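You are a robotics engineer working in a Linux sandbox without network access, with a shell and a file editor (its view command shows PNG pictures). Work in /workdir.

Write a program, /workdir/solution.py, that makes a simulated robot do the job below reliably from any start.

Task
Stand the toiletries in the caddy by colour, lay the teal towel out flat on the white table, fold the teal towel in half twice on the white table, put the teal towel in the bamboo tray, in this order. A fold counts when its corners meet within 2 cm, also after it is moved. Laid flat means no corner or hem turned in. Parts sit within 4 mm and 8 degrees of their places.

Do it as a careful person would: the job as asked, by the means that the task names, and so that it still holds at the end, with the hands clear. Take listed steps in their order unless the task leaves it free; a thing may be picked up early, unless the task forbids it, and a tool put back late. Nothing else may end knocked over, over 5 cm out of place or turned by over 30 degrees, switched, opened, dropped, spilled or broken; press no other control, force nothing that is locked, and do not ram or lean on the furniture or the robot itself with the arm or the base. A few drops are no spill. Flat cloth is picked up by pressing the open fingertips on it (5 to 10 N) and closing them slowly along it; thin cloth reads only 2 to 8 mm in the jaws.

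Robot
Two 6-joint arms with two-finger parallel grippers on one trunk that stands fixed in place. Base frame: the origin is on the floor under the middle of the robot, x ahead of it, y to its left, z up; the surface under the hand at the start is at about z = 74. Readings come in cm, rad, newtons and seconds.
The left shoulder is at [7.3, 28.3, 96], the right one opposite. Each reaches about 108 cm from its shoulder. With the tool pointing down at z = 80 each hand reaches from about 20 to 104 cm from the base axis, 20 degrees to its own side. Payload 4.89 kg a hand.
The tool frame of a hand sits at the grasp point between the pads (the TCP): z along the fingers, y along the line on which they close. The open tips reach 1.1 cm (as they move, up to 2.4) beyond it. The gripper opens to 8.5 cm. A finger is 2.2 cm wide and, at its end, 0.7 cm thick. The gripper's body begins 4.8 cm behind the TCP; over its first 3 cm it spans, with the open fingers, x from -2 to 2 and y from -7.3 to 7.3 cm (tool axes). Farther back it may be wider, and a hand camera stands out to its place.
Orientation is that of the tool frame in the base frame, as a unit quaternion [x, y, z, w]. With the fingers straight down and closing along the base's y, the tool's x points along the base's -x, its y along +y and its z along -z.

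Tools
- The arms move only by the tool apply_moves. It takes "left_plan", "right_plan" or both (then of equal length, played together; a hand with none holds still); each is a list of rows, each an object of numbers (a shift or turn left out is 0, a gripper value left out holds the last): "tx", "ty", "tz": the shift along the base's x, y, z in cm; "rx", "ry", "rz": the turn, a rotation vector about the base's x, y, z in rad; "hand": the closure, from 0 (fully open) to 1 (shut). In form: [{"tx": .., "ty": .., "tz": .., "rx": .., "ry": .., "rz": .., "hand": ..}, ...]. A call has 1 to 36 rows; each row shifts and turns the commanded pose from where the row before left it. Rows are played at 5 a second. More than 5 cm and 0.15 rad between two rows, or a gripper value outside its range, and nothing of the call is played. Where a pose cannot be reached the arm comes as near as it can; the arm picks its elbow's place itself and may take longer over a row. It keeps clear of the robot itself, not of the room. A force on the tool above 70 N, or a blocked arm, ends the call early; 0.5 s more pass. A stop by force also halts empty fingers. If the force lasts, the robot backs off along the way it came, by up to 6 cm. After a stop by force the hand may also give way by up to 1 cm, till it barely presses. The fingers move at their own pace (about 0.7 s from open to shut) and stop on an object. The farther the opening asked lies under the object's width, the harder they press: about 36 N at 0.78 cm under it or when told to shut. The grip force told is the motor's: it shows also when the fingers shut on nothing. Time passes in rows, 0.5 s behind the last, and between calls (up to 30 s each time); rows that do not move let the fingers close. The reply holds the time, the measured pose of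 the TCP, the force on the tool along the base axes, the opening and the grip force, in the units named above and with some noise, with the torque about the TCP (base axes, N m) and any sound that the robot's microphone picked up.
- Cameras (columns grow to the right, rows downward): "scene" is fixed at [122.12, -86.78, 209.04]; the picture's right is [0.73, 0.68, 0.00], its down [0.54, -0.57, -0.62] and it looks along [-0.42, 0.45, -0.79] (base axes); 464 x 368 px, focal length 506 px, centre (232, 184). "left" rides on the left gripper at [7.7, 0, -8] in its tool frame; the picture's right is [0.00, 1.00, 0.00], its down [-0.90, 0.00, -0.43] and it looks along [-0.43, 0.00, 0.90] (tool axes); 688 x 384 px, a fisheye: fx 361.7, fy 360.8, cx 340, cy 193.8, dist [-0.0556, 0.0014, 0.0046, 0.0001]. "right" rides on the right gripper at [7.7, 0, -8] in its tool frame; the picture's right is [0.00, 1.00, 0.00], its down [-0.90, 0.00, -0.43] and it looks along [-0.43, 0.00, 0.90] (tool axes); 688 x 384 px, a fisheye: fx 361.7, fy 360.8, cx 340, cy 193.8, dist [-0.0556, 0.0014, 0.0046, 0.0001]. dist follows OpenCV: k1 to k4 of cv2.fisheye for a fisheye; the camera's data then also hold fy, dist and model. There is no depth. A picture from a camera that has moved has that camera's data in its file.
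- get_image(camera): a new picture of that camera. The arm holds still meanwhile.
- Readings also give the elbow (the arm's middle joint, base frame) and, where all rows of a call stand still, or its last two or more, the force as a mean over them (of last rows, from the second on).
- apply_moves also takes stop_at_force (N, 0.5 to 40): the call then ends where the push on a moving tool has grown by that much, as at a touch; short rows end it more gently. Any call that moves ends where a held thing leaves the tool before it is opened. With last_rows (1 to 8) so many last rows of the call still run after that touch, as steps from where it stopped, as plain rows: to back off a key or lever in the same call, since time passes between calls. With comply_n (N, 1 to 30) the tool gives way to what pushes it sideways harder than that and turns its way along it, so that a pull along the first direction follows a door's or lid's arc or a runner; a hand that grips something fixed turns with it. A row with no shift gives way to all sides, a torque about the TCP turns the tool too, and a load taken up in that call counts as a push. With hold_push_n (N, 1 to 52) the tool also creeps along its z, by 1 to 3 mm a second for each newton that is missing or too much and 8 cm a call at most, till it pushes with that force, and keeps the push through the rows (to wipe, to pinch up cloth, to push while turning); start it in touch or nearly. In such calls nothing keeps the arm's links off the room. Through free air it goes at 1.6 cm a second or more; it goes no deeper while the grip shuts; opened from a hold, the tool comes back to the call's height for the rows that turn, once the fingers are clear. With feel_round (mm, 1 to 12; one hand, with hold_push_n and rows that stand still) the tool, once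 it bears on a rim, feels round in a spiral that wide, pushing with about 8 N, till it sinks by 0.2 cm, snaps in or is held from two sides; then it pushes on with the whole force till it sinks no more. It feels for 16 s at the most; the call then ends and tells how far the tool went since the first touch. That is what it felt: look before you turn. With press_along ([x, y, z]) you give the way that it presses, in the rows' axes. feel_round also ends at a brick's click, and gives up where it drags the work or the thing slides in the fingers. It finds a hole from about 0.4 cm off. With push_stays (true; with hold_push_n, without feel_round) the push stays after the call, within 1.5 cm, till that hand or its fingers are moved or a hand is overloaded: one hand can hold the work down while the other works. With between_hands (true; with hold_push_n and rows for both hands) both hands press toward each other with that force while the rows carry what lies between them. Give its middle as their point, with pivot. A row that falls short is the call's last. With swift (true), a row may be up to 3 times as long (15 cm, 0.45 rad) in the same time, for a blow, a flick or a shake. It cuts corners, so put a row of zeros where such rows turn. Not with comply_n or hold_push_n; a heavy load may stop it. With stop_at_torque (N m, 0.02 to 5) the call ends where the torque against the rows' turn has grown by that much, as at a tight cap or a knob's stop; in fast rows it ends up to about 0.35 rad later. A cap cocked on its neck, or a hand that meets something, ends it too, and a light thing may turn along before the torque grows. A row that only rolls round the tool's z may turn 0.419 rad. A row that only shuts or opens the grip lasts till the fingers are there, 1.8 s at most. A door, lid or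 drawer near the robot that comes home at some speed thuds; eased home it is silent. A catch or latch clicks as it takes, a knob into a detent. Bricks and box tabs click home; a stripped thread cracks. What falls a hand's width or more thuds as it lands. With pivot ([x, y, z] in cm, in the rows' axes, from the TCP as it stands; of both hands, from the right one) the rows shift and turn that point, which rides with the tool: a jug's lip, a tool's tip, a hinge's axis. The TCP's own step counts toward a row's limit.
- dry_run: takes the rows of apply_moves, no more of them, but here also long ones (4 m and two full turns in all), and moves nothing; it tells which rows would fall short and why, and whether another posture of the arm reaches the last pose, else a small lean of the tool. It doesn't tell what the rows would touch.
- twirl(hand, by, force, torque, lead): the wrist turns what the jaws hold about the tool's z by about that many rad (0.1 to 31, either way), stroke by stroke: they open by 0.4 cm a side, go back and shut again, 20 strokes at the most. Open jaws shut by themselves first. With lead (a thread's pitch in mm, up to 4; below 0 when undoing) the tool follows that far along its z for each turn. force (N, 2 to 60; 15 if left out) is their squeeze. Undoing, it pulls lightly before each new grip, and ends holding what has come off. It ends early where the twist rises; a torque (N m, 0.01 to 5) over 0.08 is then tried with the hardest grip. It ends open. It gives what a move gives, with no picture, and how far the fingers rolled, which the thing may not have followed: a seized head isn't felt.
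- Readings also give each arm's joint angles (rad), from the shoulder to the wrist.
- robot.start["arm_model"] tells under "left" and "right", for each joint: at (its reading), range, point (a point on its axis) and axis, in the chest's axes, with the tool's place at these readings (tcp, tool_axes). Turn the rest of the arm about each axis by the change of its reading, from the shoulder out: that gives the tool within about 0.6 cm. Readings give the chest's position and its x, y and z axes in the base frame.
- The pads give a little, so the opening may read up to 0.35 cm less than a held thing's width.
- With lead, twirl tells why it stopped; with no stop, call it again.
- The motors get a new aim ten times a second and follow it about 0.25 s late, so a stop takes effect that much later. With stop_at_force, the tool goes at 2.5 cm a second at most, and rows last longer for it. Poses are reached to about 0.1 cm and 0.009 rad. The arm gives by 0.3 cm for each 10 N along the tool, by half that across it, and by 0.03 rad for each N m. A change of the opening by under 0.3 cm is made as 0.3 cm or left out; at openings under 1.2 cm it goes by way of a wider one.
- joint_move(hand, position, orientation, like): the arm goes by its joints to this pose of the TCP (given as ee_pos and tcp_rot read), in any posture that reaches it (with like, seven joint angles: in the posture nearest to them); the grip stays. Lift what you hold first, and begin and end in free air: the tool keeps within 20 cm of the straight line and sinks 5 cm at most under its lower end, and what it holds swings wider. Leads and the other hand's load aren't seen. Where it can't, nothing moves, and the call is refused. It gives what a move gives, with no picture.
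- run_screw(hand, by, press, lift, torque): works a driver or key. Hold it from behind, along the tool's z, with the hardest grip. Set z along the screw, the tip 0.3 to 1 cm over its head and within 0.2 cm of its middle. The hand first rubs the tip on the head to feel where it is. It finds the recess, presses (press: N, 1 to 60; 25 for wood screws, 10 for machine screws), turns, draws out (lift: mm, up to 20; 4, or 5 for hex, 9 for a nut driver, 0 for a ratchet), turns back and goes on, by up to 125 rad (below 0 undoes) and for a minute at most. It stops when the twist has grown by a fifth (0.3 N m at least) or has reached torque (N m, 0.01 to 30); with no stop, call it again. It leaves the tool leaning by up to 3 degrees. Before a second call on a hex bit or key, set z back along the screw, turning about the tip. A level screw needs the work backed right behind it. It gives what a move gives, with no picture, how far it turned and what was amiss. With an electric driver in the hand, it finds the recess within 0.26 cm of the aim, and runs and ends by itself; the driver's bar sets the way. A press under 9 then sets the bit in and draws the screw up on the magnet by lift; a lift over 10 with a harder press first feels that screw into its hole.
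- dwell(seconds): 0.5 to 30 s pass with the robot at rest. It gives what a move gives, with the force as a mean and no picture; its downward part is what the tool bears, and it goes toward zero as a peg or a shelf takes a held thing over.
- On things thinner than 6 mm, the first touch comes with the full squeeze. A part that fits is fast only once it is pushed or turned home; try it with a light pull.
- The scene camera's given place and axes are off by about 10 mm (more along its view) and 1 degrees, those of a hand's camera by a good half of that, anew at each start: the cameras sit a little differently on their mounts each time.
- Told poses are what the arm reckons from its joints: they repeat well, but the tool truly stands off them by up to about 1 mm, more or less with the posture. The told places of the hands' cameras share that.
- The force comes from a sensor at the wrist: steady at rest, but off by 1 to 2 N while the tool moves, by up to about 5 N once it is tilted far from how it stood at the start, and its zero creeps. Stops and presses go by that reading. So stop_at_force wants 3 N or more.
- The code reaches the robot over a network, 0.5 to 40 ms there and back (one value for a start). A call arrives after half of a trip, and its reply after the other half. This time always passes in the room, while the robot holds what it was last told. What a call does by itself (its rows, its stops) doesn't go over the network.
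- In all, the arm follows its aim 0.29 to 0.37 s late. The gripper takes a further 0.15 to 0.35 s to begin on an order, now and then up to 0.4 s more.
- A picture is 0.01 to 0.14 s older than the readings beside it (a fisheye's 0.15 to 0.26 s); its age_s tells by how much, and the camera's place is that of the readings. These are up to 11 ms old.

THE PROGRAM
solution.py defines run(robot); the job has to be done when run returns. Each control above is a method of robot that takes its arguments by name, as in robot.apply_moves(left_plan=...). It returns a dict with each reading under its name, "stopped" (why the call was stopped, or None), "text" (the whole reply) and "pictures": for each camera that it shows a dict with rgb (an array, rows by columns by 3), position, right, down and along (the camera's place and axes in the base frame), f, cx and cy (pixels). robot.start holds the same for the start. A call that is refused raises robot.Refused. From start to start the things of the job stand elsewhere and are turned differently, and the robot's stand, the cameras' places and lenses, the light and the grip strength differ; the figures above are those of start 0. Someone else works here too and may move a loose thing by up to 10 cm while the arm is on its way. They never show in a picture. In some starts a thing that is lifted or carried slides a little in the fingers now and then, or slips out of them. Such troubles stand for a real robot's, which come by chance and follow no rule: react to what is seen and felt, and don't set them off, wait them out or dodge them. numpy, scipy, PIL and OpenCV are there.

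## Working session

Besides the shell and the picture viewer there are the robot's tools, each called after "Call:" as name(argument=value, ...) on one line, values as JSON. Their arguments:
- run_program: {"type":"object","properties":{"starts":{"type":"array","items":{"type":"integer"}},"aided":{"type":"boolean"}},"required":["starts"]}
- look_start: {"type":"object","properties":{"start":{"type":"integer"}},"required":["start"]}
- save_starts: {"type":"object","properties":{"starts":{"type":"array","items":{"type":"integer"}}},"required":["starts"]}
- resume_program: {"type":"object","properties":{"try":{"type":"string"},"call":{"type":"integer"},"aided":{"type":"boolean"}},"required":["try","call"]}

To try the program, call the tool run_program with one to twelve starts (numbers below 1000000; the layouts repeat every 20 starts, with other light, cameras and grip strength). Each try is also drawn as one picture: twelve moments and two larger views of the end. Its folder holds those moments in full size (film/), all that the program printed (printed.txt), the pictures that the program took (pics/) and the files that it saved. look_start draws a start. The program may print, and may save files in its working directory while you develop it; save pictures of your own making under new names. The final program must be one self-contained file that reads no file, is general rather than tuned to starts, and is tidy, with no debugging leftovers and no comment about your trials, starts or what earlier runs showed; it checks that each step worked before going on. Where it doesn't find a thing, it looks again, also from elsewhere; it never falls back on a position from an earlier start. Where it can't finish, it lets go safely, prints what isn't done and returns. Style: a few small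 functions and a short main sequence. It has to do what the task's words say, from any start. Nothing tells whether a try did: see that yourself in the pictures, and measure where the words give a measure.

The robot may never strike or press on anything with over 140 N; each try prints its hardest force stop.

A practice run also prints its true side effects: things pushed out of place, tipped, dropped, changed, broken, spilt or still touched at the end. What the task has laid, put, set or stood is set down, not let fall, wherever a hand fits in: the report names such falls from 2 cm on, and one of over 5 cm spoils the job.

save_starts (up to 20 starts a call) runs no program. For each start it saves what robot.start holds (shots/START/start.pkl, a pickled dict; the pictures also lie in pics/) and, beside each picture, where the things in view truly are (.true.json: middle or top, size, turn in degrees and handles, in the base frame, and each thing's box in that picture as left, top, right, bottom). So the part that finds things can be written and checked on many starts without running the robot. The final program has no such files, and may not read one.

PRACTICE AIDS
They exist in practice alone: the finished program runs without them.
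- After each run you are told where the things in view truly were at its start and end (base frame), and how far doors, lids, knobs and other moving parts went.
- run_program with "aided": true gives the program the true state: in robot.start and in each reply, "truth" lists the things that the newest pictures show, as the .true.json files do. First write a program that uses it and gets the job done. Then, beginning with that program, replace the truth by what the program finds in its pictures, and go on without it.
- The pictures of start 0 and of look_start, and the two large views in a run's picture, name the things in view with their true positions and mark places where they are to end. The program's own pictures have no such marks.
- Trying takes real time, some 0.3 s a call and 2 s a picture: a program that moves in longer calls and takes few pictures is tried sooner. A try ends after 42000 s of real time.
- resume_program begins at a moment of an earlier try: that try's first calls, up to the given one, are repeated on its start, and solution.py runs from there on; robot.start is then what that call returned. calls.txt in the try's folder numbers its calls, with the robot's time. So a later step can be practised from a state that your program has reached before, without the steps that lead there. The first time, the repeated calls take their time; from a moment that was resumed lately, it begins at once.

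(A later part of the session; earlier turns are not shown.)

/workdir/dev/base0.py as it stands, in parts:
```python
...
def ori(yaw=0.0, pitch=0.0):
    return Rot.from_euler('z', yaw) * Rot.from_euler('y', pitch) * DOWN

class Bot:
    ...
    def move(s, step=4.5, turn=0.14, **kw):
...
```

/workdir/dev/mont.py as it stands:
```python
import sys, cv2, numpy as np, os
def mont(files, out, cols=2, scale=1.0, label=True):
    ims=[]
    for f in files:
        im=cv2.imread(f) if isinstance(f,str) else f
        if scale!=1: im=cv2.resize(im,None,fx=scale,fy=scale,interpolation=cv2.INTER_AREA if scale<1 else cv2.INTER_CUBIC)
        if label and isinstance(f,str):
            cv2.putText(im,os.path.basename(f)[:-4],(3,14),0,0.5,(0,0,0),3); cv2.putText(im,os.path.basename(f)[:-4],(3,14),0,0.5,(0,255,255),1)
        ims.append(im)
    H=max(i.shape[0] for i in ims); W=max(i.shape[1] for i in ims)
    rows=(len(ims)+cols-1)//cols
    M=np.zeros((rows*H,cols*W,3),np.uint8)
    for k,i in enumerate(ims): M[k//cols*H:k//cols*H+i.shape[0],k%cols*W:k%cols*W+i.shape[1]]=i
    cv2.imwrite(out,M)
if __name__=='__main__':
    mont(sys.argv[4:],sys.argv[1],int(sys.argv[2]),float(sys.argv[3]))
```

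View /workdir/dev/m.png

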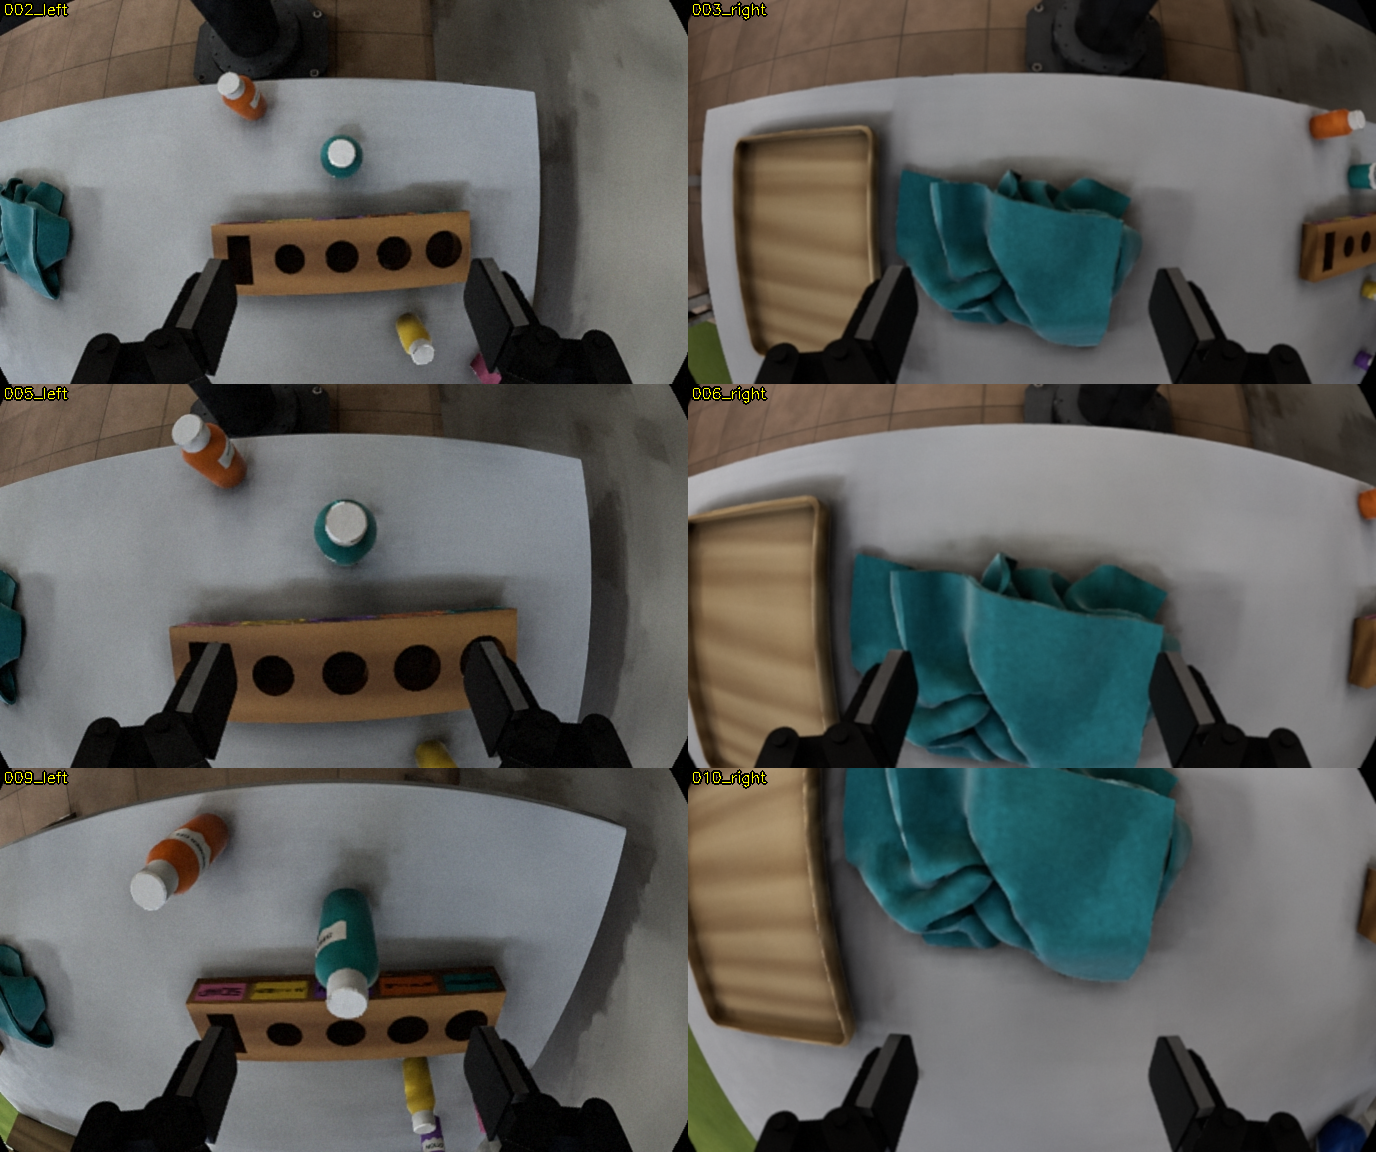

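```bash
cd /workdir && cat >> dev/base0.py <<'EOF'

def sync(b, h):
    b.pos[h] = np.array(b.last[h + '_ee_pos'], float)

def towel(r):
    for t in r['truth']:
        if t['name'] == 'teal towel': return t

def show(b, tag):
    r = b.last
    t = towel(r)
    print(tag, 't', r['time'], 'stop', r['stopped'], *[(h[0], r[h+'_ee_pos'], r[h+'_force'], r[h+'_gripper_width'], r[h+'_grip_force']) for h in ('left','right')], t and (t['own_corners'], t['lies_open']), 'wall', round(time.time()-T0))
T0 = time.time()
def look(b, *cams):
    for c in cams: b.r.get_image(camera=c)
EOF
cat dev/base0.py > solution.py && cat >> solution.py <<'EOF'

def run(robot):
    b = Bot(robot)
    c = np.array(towel(robot.start)['own_corners'])
    p = c[2] + [1.5, 1.5, 0]
    b.move(right=([p[0], p[1], 82], ori(np.pi/4, 0), 0.6), left=([50, 10, 100], ori(np.pi/2*0, 0)))
    show(b, 'above'); look(b, 'right')
    b.move(right=([p[0], p[1], 75.0], None), step=0.5, stop_at_force=4); sync(b, 'right')
    show(b, 'touch'); print(b.last['text']); look(b, 'right')
    b.last = robot.apply_moves(right_plan=[{'hand': 0.6}]*3 + [{'hand': float(h)} for h in np.linspace(0.6, 1, 9)] + [{}]*2, hold_push_n=7); sync(b, 'right')
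    show(b, 'pinch'); print(b.last['text']); look(b, 'right')
    b.move(right=([p[0], p[1], 85], None), step=2)
    show(b, 'lift'); look(b, 'right', 'scene')
    b.move(right=([55, -15, 130], None), step=3)
    show(b, 'lift'); 
    b.last = robot.dwell(seconds=2); show(b, 'dwell')
    look(b, 'right', 'scene')
    b.move(left=([55, 25, 105], ori(-np.pi/2, -1.1)), step=3)
    show(b, 'look'); look(b, 'left')
EOF
```

```text
(no output)
```

Call:
run_program(starts=[0], aided=true)

```text
start 0: the program ran to its end; ended at 21 s after 15 calls; force stops 0; side effects: guest towel is still touched; picture: runs/004_start0/film.png
truly, at the start (base frame, cm): caddy middle [53.5, 26.5, 75.8], turned -87.0 degrees; shampoo miniature middle [44.2, 26.5, 79.0], turned -8.0 degrees; shower gel miniature middle [38.0, 17.0, 78.6], turned -147.0 degrees; lotion miniature middle [75.9, 38.1, 78.4], turned -94.0 degrees; after-sun miniature middle [61.9, 33.8, 78.2], turned 87.0 degrees; wrapped soap middle [68.6, 44.4, 77.3], turned 148.0 degrees; teal towel middle [53.4, -20.9, 76.0], its own corners [[47.6, -11.0, 74.5], [45.4, -21.9, 74.6], [45.0, -33.8, 74.7], [49.4, -13.0, 79.0]], 28% lying open; white table top [70.0, -10.0, 74.0], turned -90.0 degrees; bamboo tray top [55.0, -47.5, 74.5], turned -90.0 degrees; bamboo tray middle [55.0, -47.5, 75.2], turned -90.0 degrees; round vase middle [95.0, 35.0, 81.6], turned -90.0 degrees
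truly, at the end (base frame, cm): caddy middle [53.5, 26.5, 75.8], turned -87.0 degrees; shampoo miniature middle [44.2, 26.5, 79.0], turned -8.0 degrees; shower gel miniature middle [38.0, 17.0, 78.6], turned -147.0 degrees; lotion miniature middle [75.9, 38.1, 78.4], turned -94.0 degrees; after-sun miniature middle [61.9, 33.8, 78.2], turned 87.0 degrees; wrapped soap middle [68.6, 44.4, 77.3], turned 148.0 degrees; teal towel middle [57.3, -13.2, 104.5], its own corners [[52.5, -12.4, 81.0], [60.2, -18.7, 90.0], [53.5, -16.6, 128.1], [53.9, -19.3, 105.3]], 10% lying open; white table top [70.0, -10.0, 74.0], turned -90.0 degrees; bamboo tray top [55.0, -47.5, 74.5], turned -90.0 degrees
w a turn about the tool's z of: [3.84, -2.094]
chest position: [-0.01, 0.01, 96.0]
chest axes: [[1.0, 0.0, 0.0001], [0.0, 1.0, 0.0], [-0.0001, 0.0, 1.0]]
stopped in row 13 (right hand): the force on the tool changed by as much as was asked; the commanded pose now lies on the row's line, as far along as the tool got
pinch t 9.6 stop None ('l', [49.94, 10.09, 100.01], [-0.2, 0.2, 0.3], 8.53, 0.0) ('r', [46.55, -32.26, 76.74], [0.5, 1.6, 6.6], 0.35, 36.0) ([[47.6, -11.0, 74.5], [45.4, -21.9, 74.6], [45.1, -33.8, 75.1], [49.4, -13.0, 79.0]], 0.27) wall 30
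time: 9.6
left_ee_pos: [49.94, 10.09, 100.01]
left_tcp_rot: [0.0, 1.0, 0.0, 0.0]
left_force: [-0.2, 0.2, 0.3]
left_mean force: [-0.11, 0.36, 0.19]
left_ft_torque: [-0.04, -0.03, 0.02]
left_gripper_width: 8.53
left_grip_force: 0.0
left_joint angles: [0.379, 0.141, 0.0, 1.791, 1.932, 1.571, 0.377]
left_elbow: [11.29, 39.11, 138.12]
right_ee_pos: [46.55, -32.26, 76.74]
right_tcp_rot: [-0.382, 0.924, 0.0, 0.002]
right_force: [0.5, 1.6, 6.6]
right_mean force: [-0.24, 0.31, 6.75]
right_ft_torque: [0.02, -0.02, 0.01]
right_gripper_width: 0.35
right_grip_force: 36.0
right_joint angles: [-0.093, 0.309, 0.0, 2.398, 2.712, 1.569, -0.876]
right_elbow: [19.0, -42.51, 136.5]
right joints allow a turn about the tool's z of: [3.84, -2.094]
chest position: [-0.02, 0.02, 96.0]
chest axes: [[1.0, 0.0, 0.0001], [0.0, 1.0, -0.0001], [-0.0001, 0.0001, 1.0]]
lift t 11.3 stop None ('l', [49.94, 10.07, 100.0], [-0.2, 0.3, 0.3], 8.53, 0.1) ('r', [46.43, -32.28, 84.73], [-0.2, 0.2, -0.8], 0.35, 35.3) ([[47.6, -11.0, 74.5], [45.4, -21.9, 74.6], [45.0, -33.9, 83.1], [49.4, -13.0, 79.0]], 0.26) wall 39
lift t 15.4 stop None ('l', [49.95, 10.08, 100.0], [0.0, 0.3, 0.2], 8.53, 0.0) ('r', [54.95, -14.93, 129.82], [0.0, 0.3, -0.9], 0.35, 35.6) ([[52.9, -13.8, 81.0], [59.7, -17.8, 89.9], [53.5, -16.5, 128.1], [55.7, -19.7, 105.3]], 0.1) wall 56
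dwell t 17.9 stop None ('l', [49.95, 10.09, 100.01], [-0.3, 0.2, 0.3], 8.53, 0.0) ('r', [54.96, -14.94, 129.82], [-0.2, 0.3, -0.6], 0.35, 35.5) ([[52.9, -10.7, 81.1], [59.0, -19.7, 90.1], [53.5, -16.5, 128.1], [52.5, -18.2, 105.3]], 0.1) wall 65
look t 21.2 stop stopped in row 14 (left hand): the arm was blocked (forearm on something outside); the commanded pose is now the measured one ('l', [54.08, 22.88, 104.33], [0.2, -0.7, -1.4], 8.53, 0.2) ('r', [54.95, -15.0, 129.8], [0.0, 0.2, -0.8], 0.35, 35.8) ([[52.5, -12.4, 81.0], [60.3, -18.7, 90.0], [53.5, -16.6, 128.1], [53.8, -19.3, 105.3]], 0.1) wall 79
```

```bash
cd /workdir && grep -E "^(above|touch)" runs/004_start0/printed.txt; python3 dev/mont.py dev/m.png 3 0.85 $(ls runs/004_start0/pics/*.png | grep -v 000_)
```

```text
above t 2.2 stop None ('l', [49.97, 10.01, 99.99], [-0.1, 0.5, 0.1], 8.53, 0.1) ('r', [46.5, -32.26, 81.92], [0.2, 0.9, -0.2], 3.35, 0.0) ([[47.6, -11.0, 74.5], [45.4, -21.9, 74.6], [45.0, -33.8, 74.7], [49.4, -13.0, 79.0]], 0.28) wall 2
touch t 5.3 stop stopped in row 13 (right hand): the force on the tool changed by as much as was asked; the commanded pose now lies on the row's line, as far along as the tool got ('l', [49.94, 10.08, 100.01], [-0.1, 0.3, 0.2], 8.53, 0.0) ('r', [46.55, -32.26, 76.67], [-0.8, 0.4, 3.1], 3.35, 0.4) ([[47.6, -11.0, 74.5], [45.4, -21.9, 74.6], [44.9, -33.8, 74.3], [49.4, -13.0, 79.0]], 0.28) wall 9
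```

View /workdir/dev/m.png

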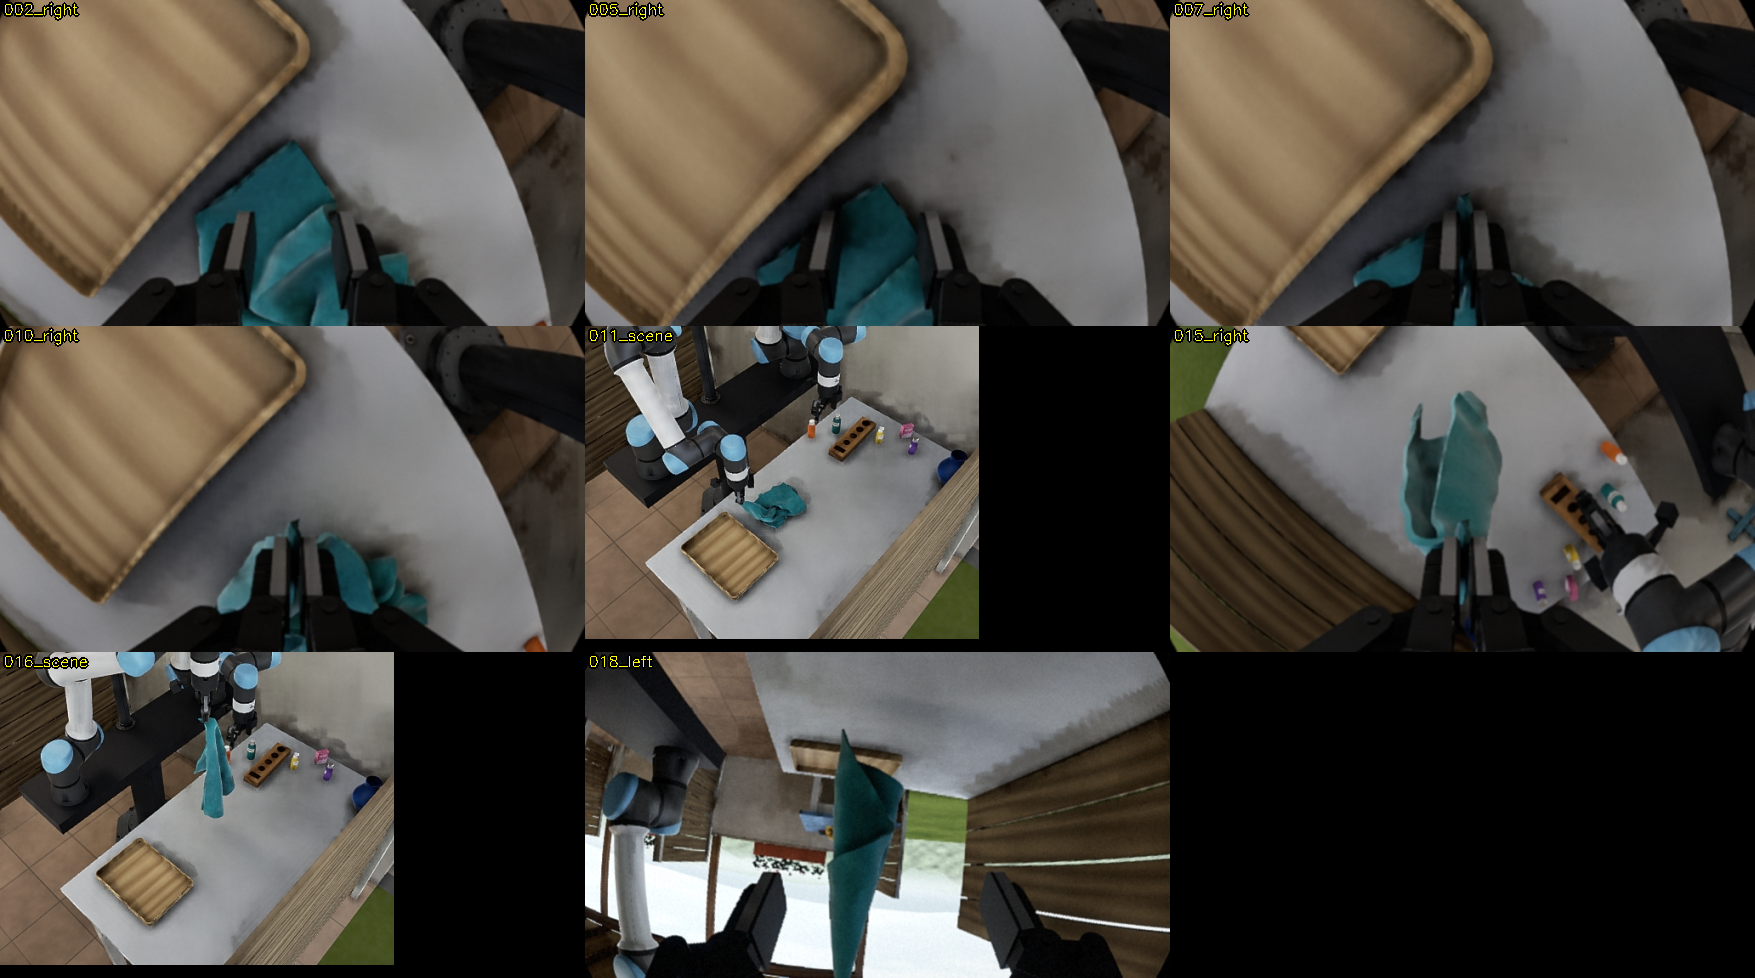

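View /workdir/runs/004_start0/film.png

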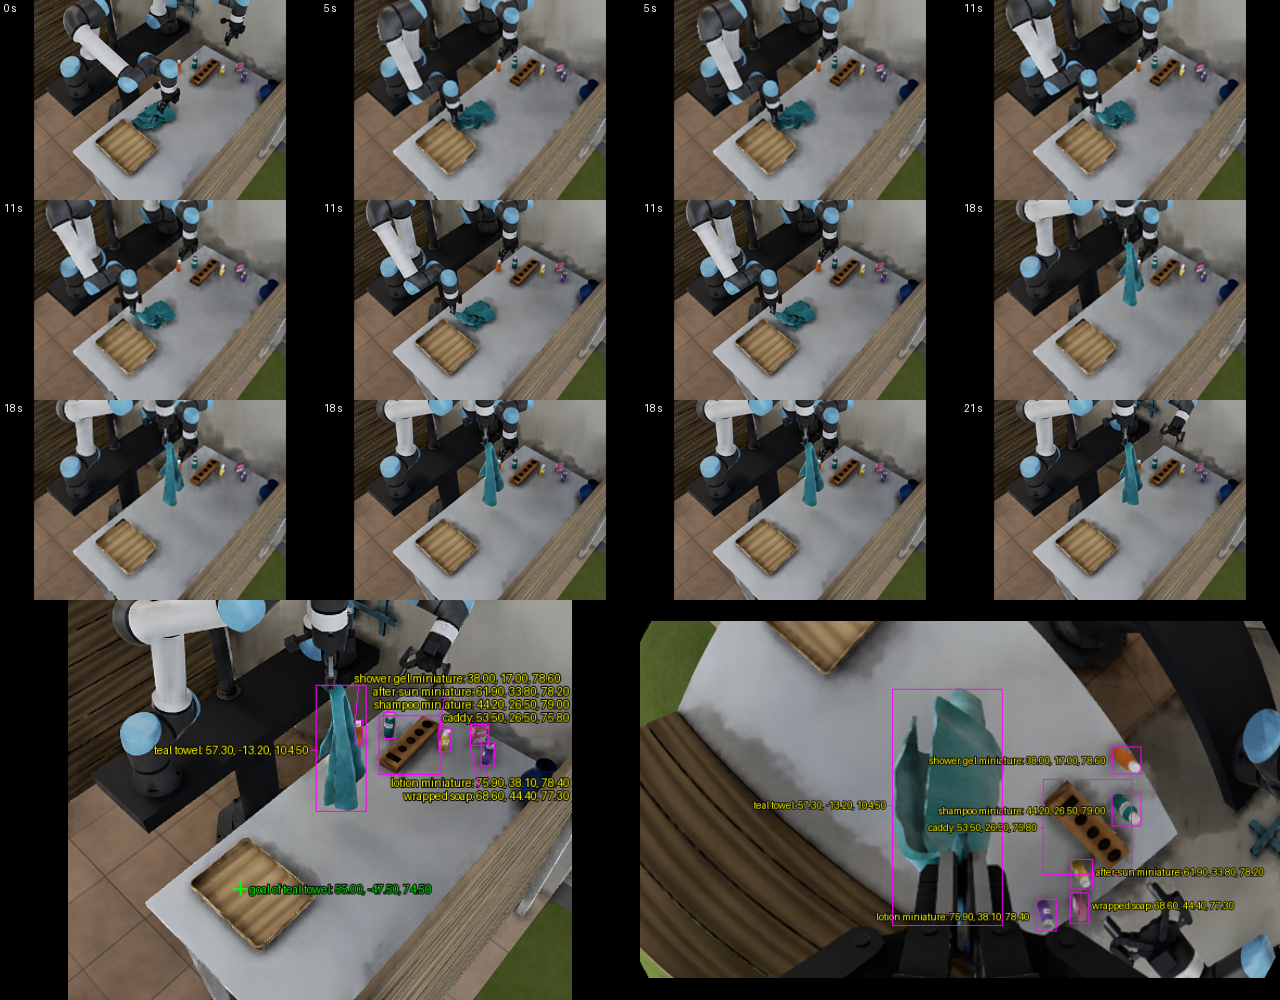

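```bash
cd /workdir && cat > dev/kin.py <<'EOF'
import numpy as np, pickle
from scipy.spatial.transform import Rotation as Rot
J=[0,1,3,4,5,6]
class Kin:
    def __init__(s,start,h):
        m=start['arm_model'][h]; c=np.array(start['chest position'])
        s.at=np.array(m['at'])[J]; s.pt=np.array(m['point'])[J]+c; s.ax=np.array(m['axis'])[J]; s.ax/=np.linalg.norm(s.ax,axis=1)[:,None]
        s.rng=np.array(m['range'])[J]
        s.tcp=np.array(m['tcp'])+c; s.R=Rot.from_matrix(np.array(m['tool_axes']).T).as_matrix()
    def fk(s,q):
        R=np.eye(3); t=np.zeros(3); P=[];A=[]
        for p,a,d in zip(s.pt,s.ax,q-s.at):
            P.append(R@p+t); A.append(R@a)
            r=Rot.from_rotvec(a*d).as_matrix()
            t=t+R@(p-r@p); R=R@r
        return R@s.tcp+t,R@s.R,np.array(P),np.array(A)
    def ik(s,p,R,q):
        q=np.array(q,float)
        for i in range(60):
            x,Rx,P,A=s.fk(q)
            e=np.r_[p-x,20*Rot.from_matrix(R@Rx.T).as_rotvec()]
            if np.linalg.norm(e)<0.02: return q,True
            Jm=np.vstack([np.cross(A,x-P).T,20*A.T])
            dq=np.linalg.solve(Jm.T@Jm+1*np.eye(6),Jm.T@e)
            q+=dq*min(1,0.3/np.abs(dq).max())
        return q,False
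EOF
python3 - <<'EOF'
import sys; sys.path.insert(0,'dev')
from kin import *
from base0 import ori
np.set_printoptions(precision=2,suppress=True)
s=pickle.load(open('shots/0/start.pkl','rb'))
k=Kin(s,'left')
f=13.5/14
R0=ori(0,0);R1=ori(-np.pi/2,-1.1)
for f in (0.8,0.9,1):
    R=Rot.from_rotvec((R1*R0.inv()).as_rotvec()*f)*R0
    q,ok=k.ik(np.array([50,10,100])+f*np.array([5,15,5]),R.as_matrix(),k.at)
    print(f,q,ok); print(k.fk(q)[0],k.fk(q)[2])
EOF
cat runs/004_start0/pics/018_left.json; python3 dev/mont.py dev/m.png 2 1.3 shots/18/pics/000_scene.png shots/19/pics/000_scene.png shots/5/pics/000_left.png shots/2/pics/000_left.png
```

```text
0.8 [-0.28 -0.05  2.11  1.93  0.66 -1.55] True
[ 54.  22. 104.] [[  5.99  42.01  96.  ]
 [  9.8   28.75  96.  ]
 [  4.2   40.77 138.45]
 [ 37.47  50.32 120.03]
 [ 40.97  38.12 120.03]
 [ 51.95  33.06 112.68]]
0.9 [-0.33  0.01  2.03  1.68  0.6  -1.91] True
[ 54.5  23.5 104.5] [[  5.99  42.01  96.  ]
 [ 10.49  28.97  96.  ]
 [  6.47  41.43 138.5 ]
 [ 39.58  52.87 120.9 ]
 [ 43.73  40.87 120.9 ]
 [ 53.36  35.48 112.05]]
1 [-0.37  0.09  1.92  1.39  0.59 -2.28] True
[ 55.  25. 105.] [[  5.99  42.01  96.  ]
 [ 10.96  29.14  96.  ]
 [  9.66  42.68 138.34]
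 [ 42.8   55.48 121.76]
 [ 47.38  43.64 121.76]
 [ 54.99  37.66 111.45]]
{"position": [51.99, 33.59, 102.51], "right": [0.978, 0.1829, -0.1005], "down": [0.1258, -0.1323, 0.9832], "along": [0.1665, -0.9742, -0.1524], "f": 361.7, "cx": 340.0, "cy": 193.8, "fy": 360.8, "dist": [-0.0556, 0.0014, 0.0046, 0.0001], "model": "fisheye", "age_s": 0.222}
```

View /workdir/dev/m.png

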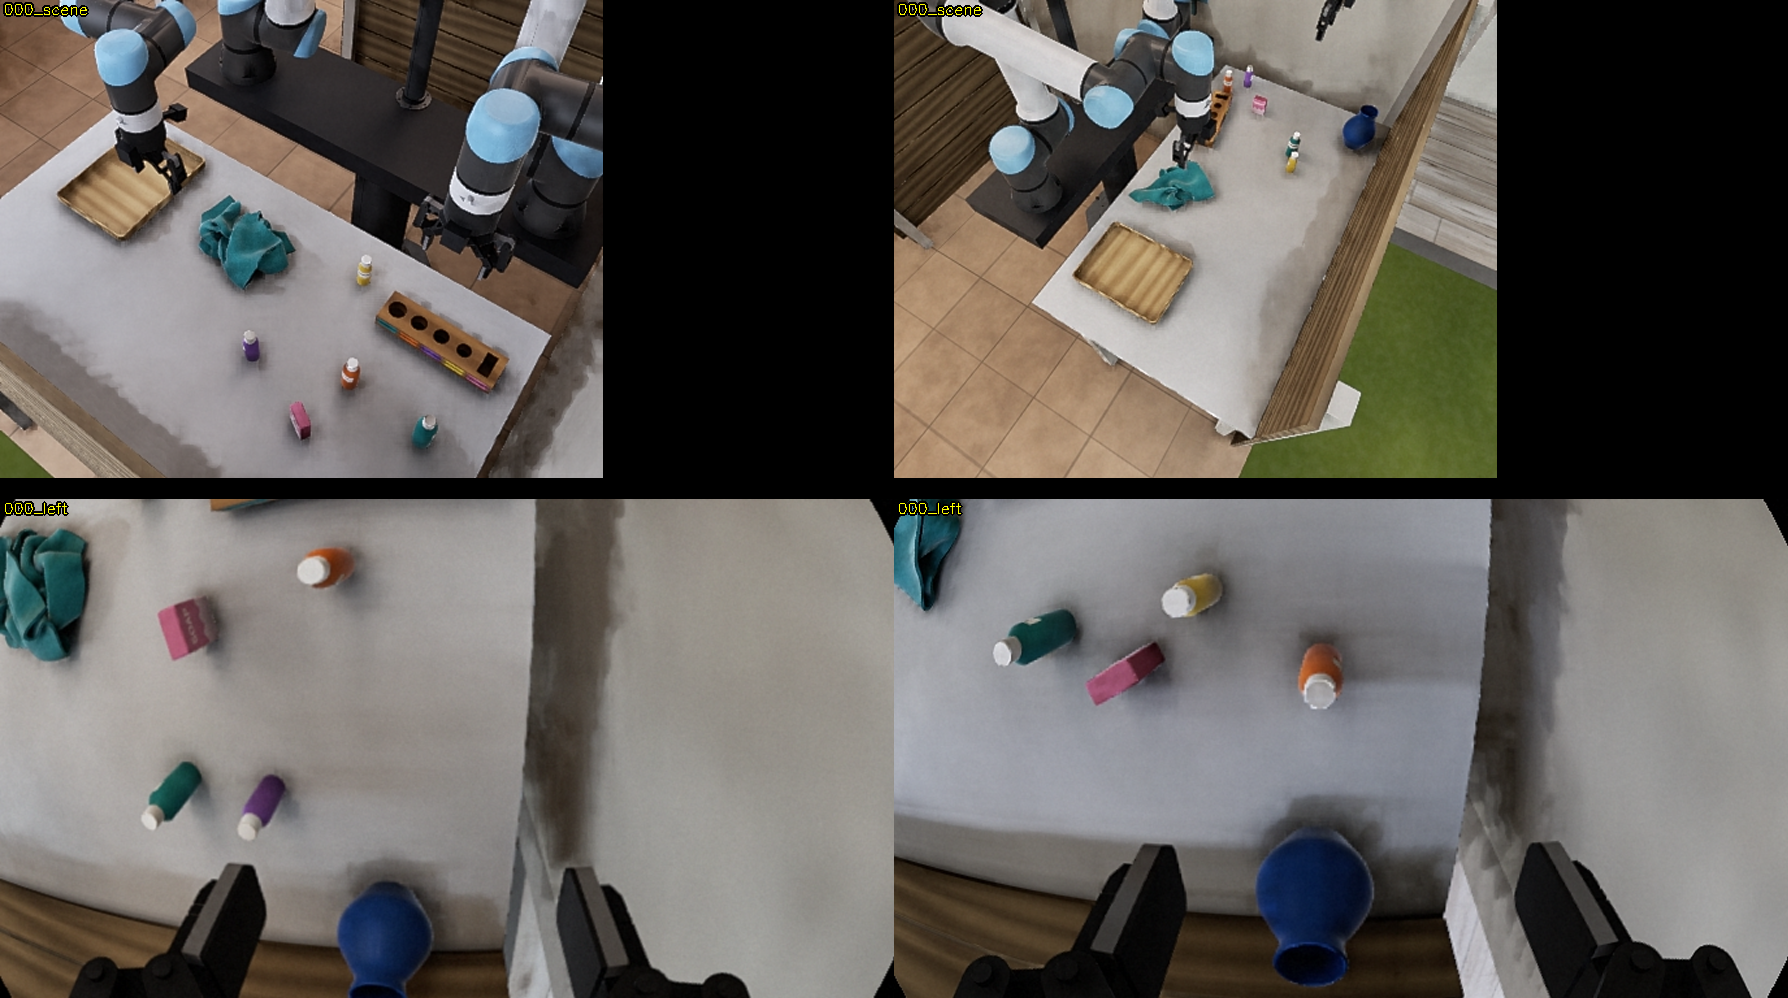

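```bash
cd /workdir && cat > dev/cam.py <<'EOF'
import numpy as np, cv2, json
def load(path):
    d=json.load(open(path[:-4]+'.json')); d={k:(np.array(v) if isinstance(v,list) else v) for k,v in d.items()}
    d['rgb']=cv2.imread(path)[:,:,::-1].copy(); return d
def axes(p):
    A=np.array([p['right'],p['down'],p['along']],float); u,_,v=np.linalg.svd(A); return u@v
def project(p,X):
    c=(np.asarray(X,float)-p['position'])@axes(p).T
    r=np.hypot(c[...,0],c[...,1])+1e-9
    if 'dist' in p:
        t=np.arctan2(r,c[...,2]); k=p['dist']; t2=t*t
        s=t*(1+t2*(k[0]+t2*(k[1]+t2*(k[2]+t2*k[3]))))/r
    else: s=1/c[...,2]
    return np.stack([p['cx']+p['f']*s*c[...,0],p['cy']+p.get('fy',p['f'])*s*c[...,1]],-1)
def top(p,x0,x1,y0,y1,z,res=0.1):
    xs=np.arange(x0,x1,res); ys=np.arange(y0,y1,res)
    X=np.stack(np.broadcast_arrays(xs[:,None],ys[None,:],z),-1)
    uv=project(p,X).astype(np.float32)
    return cv2.remap(p['rgb'],uv[...,0],uv[...,1],cv2.INTER_LINEAR)
EOF
python3 - <<'EOF'
import sys; sys.path.insert(0,'dev')
from cam import *
ims=[]
for n in ('002','005','009'):
    p=load(f'runs/003_start0/pics/{n}_left.png'); print(p['position'])
    im=top(p,47,60,11,42,77.6,0.025); ims.append(im)
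    g=im.astype(float).sum(2); m=(cv2.GaussianBlur(g,(0,0),2)<110).astype(np.uint8)
    n,l,st,c=cv2.connectedComponentsWithStats(m)
    for i in range(1,n):
        if st[i,4]>3000: print((c[i][::-1]*0.025+[47,11]).round(2),st[i,2:4]*0.025,round(2*np.sqrt(st[i,4]/np.pi)*0.025,2))
cv2.imwrite('dev/m.png',np.vstack(ims)[:,:,::-1])
EOF
```

```text
[ 46.93  26.63 110.53]
[52.54 36.57] [3.7 3.6] 3.63
[55.98 15.68] [6.45 8.8 ] 5.96
[52.8  31.71] [3.35  3.225] 3.25
[53.06 26.86] [3.05  3.025] 3.06
[53.32 21.99] [2.775 2.85 ] 2.84
[57.05 40.55] [2.975 6.4  ] 4.39
[56.47 11.7 ] [1.9  3.25] 1.76
[ 46.97  26.58 100.5 ]
[56.17 38.27] [7.3  8.95] 6.69
[56.67 16.01] [8.625 8.5  ] 6.78
[53.11 31.73] [3.325 3.25 ] 3.29
[53.36 26.93] [3.05  3.025] 3.06
[53.61 22.16] [2.85 2.85] 2.86
[32.38 26.59 96.33]
[48.29 33.47] [10.5  2.8] 5.5
[48.26 21.47] [9.75 2.4 ] 3.01
[55.71 38.81] [7.15 8.9 ] 6.61
[56.52 15.37] [7.575 8.5  ] 6.81
[53.18 31.87] [3.375 3.275] 3.32
[53.42 27.02] [3.15  3.075] 3.12
[53.66 22.19] [2.85  2.825] 2.87
```

View /workdir/dev/m.png

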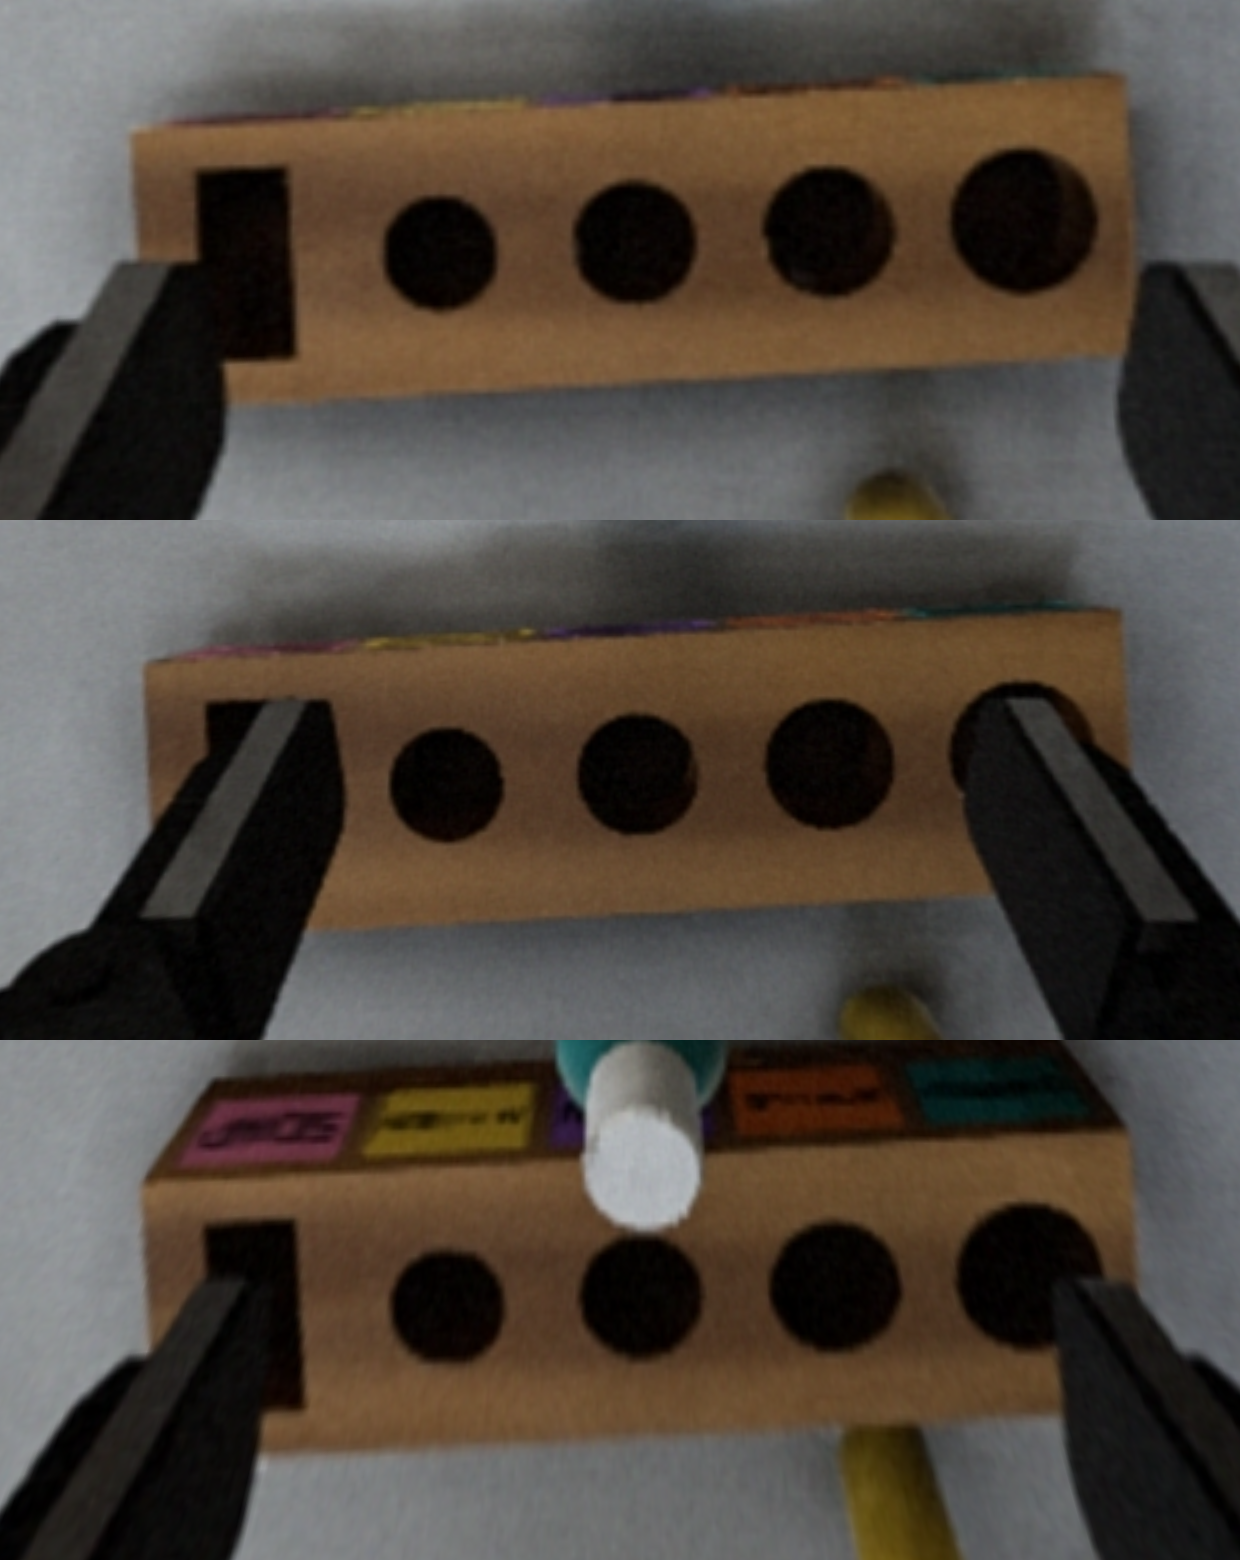

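```bash
cd /workdir && cat > dev/x0.py <<'EOF'
import numpy as np, cv2, time
from scipy.spatial.transform import Rotation as Rot
np.set_printoptions(precision=1, suppress=True, linewidth=200)
DOWN = Rot.from_quat([0, 1, 0, 0]); TIP = 2.4; TABLE = 74.0
T0 = time.time()
def ori(yaw=0.0, pitch=0.0):
    return Rot.from_euler('z', yaw) * Rot.from_euler('y', pitch) * DOWN
def tcp(p):
    R = ori(p[3], p[4]); return p[:3] - R.apply([0, 0, TIP]), R
def unit(a): return np.array([np.cos(a), np.sin(a)])
def ang(v): return np.arctan2(v[1], v[0])
def wrap(a, per=2*np.pi): return (a + per/2) % per - per/2
def closure(w): return float(np.clip(1 - w / 8.5, 0, 1))
class Bot:
    def __init__(s, robot):
        s.r = robot; s.pose = {}; s.cmd = {}
        for h in ('left', 'right'):
            R = Rot.from_quat(robot.start[h + '_tcp_rot']); y = R.apply([0, 1, 0]); yaw = np.arctan2(-y[0], y[1])
            z = Rot.from_euler('z', -yaw).apply(R.apply([0, 0, 1]))
            s.pose[h] = np.r_[0, 0, 0, yaw, np.arctan2(-z[0], -z[2])]
        s.take(robot.start, ('left', 'right'))
    def take(s, r, hands):
        s.last = r
        for h in hands:
            R = Rot.from_quat(r[h + '_tcp_rot']); p = np.array(r[h + '_ee_pos'], float); f = np.array(r[h + '_force'])
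            s.pose[h][:3] = p + R.apply([0, 0, TIP])
            if h in s.cmd and (R * s.cmd[h][1].inv()).magnitude() < 0.03: R = s.cmd[h][1]
            s.cmd[h] = (p - [0, 0, 0.03 * f[2] * (f[2] > 3)], R)
    def play(s, paths, grips={}, **kw):
        n = max(len(p) for p in paths.values())
        for i0 in range(0, n, 36):
            plans = {}
            for h, path in paths.items():
                rows = []
                for i in range(i0, min(n, i0 + 36)):
                    q = np.array(path[min(i, len(path) - 1)], float); p, R = tcp(q)
                    row = dict(zip(('tx', 'ty', 'tz', 'rx', 'ry', 'rz'), map(float, np.r_[p - s.cmd[h][0], (R * s.cmd[h][1].inv()).as_rotvec()])))
                    if h in grips: row['hand'] = closure(grips[h])
                    rows.append(row); s.cmd[h] = (p, R); s.pose[h] = q
                plans[h + '_plan'] = rows
            r = s.r.apply_moves(**plans, **kw)
            if r['stopped']: break
        s.take(r, paths)
        return r
    def go(s, step=4.2, grips={}, opts={}, turn=0.13, **way):
        way = {h: np.atleast_2d(np.array(w, float)) for h, w in way.items()}
        paths = {h: [] for h in way}; cur = {h: s.pose[h].copy() for h in way}
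        K = max(len(w) for w in way.values())
        for k in range(K):
            tg = {h: w[min(k, len(w) - 1)] for h, w in way.items()}
            tg = {h: np.r_[t, cur[h][len(t):]] for h, t in tg.items()}
            st = step[k] if np.ndim(step) else step
            n = int(np.ceil(max(max(np.linalg.norm(tg[h][:3] - cur[h][:3]) / st, np.linalg.norm(tg[h][3:] - cur[h][3:]) / turn, 0.1) for h in way)))
            for h in way: paths[h] += list(np.linspace(cur[h], tg[h], n + 1)[1:]); cur[h] = tg[h]
        return s.play(paths, grips, **opts)
    def grip(s, hands, widths, **kw):
        r = s.r.apply_moves(**{h + '_plan': [{'hand': closure(w)} for w in widths] for h in hands}, **kw)
        s.take(r, hands); return r
    def pinch(s, hands, w=3.4, force=7, n=7):
        return s.grip(hands, [w] * 3 + list(np.linspace(w, 0, n)) + [0], hold_push_n=force, press_along=[0, 0, -1])
    def show(s, tag):
        r = s.last; t = towel(r) if 'truth' in r else None
        print(tag, 't', r['time'], 'wall', round(time.time() - T0), r['stopped'] or '', *[f"{h[0]} {s.pose[h][:3]} F{np.array(r[h+'_force'])} w{r[h+'_gripper_width']}" for h in ('left', 'right')], '\n     ', t and (t['own_corners'], t['lies_open']))
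    def look(s, *cams):
        return [s.r.get_image(camera=c)['pictures'][c] for c in cams]
    def corners(s): return np.array(towel(s.last)['own_corners'])
def thing(r, name):
    for t in r['truth']:
        if t['name'] == name: return t
def towel(r): return thing(r, 'teal towel')
EOF
cat dev/x0.py > solution.py && cat >> solution.py <<'EOF'

def run(robot):
    b = Bot(robot)
    cx, cy, _ = thing(robot.start, 'white table')['top']
    c = b.corners(); mid = np.array(towel(robot.start)['centre'])
    d = ang(mid - c[2]); p = c[2][:2] + 2.0 * unit(d)
    b.go(right=[*p, 80, d, 0], left=[50, 22, 104, 0, 0], grips={'right': 3.4})
    b.go(right=[*p, 75]); b.pinch(['right']); b.show('pinch')
    x0 = cx + 2
    b.go(right=[[*p, 90, d, 0], [x0, cy - 5, 125, np.pi/2, 0]], step=4); b.show('up')
    b.go(right=[[x0, cy - 5, 120], [x0, cy - 10, 105], [x0, cy - 25, 88], [x0, cy - 40, 80], [x0+6, cy-50, 78]][:4], step=3); b.show('laid')
    b.go(left=[x0 - 3, cy, 104, 0, 0.44], grips={'left': 8.5}); b.look('left', 'scene')
    c = b.corners(); d = ang(c[2] - c[0]); p = c[0][:2] + 2.0 * unit(d)
    b.go(left=[[*p, 82, d, 0]], grips={'left': 3.4}); b.look('left')
    b.go(left=[*p, 75]); b.pinch(['left']); b.show('pinch')
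    ym = cy - 10; xh = cx - 20
    b.go(left=[[*p, 85], [xh, ym + 20, 104]], right=[[x0, cy - 37, 85], [xh, ym - 20, 104]]); b.show('up')
    b.go(left=[xh, ym + 26, 104], right=[xh, ym - 26, 104], step=0.5, opts=dict(stop_at_force=4)); b.show('stretch')
    h = (b.pose['left'][1] - b.pose['right'][1]) / 2 - 0.7
    b.go(left=[xh, ym + h, 104], right=[xh, ym - h, 104]); b.show('relax'); b.look('scene')
    w = [(xh, 95), (xh + 8, 86), (xh + 18, 79), (xh + 26, 76)]
    b.go(left=[[x, ym + h, z] for x, z in w], right=[[x, ym - h, z] for x, z in w], step=3); b.show('laid')
    b.grip(['left', 'right'], [3, 3])
    b.go(left=[[xh + 26, ym + h, 85, b.pose['left'][3], 0], [xh + 10, ym + 10, 106, 0, 0.44]], right=[[xh + 26, ym - h, 85, np.pi/2, 0], [xh + 10, ym - 25, 106, 0, 0.44]], grips={'left': 8.5, 'right': 8.5}); b.show('end')
    b.look('left', 'right', 'scene')
EOF
```

```text
(no output)
```

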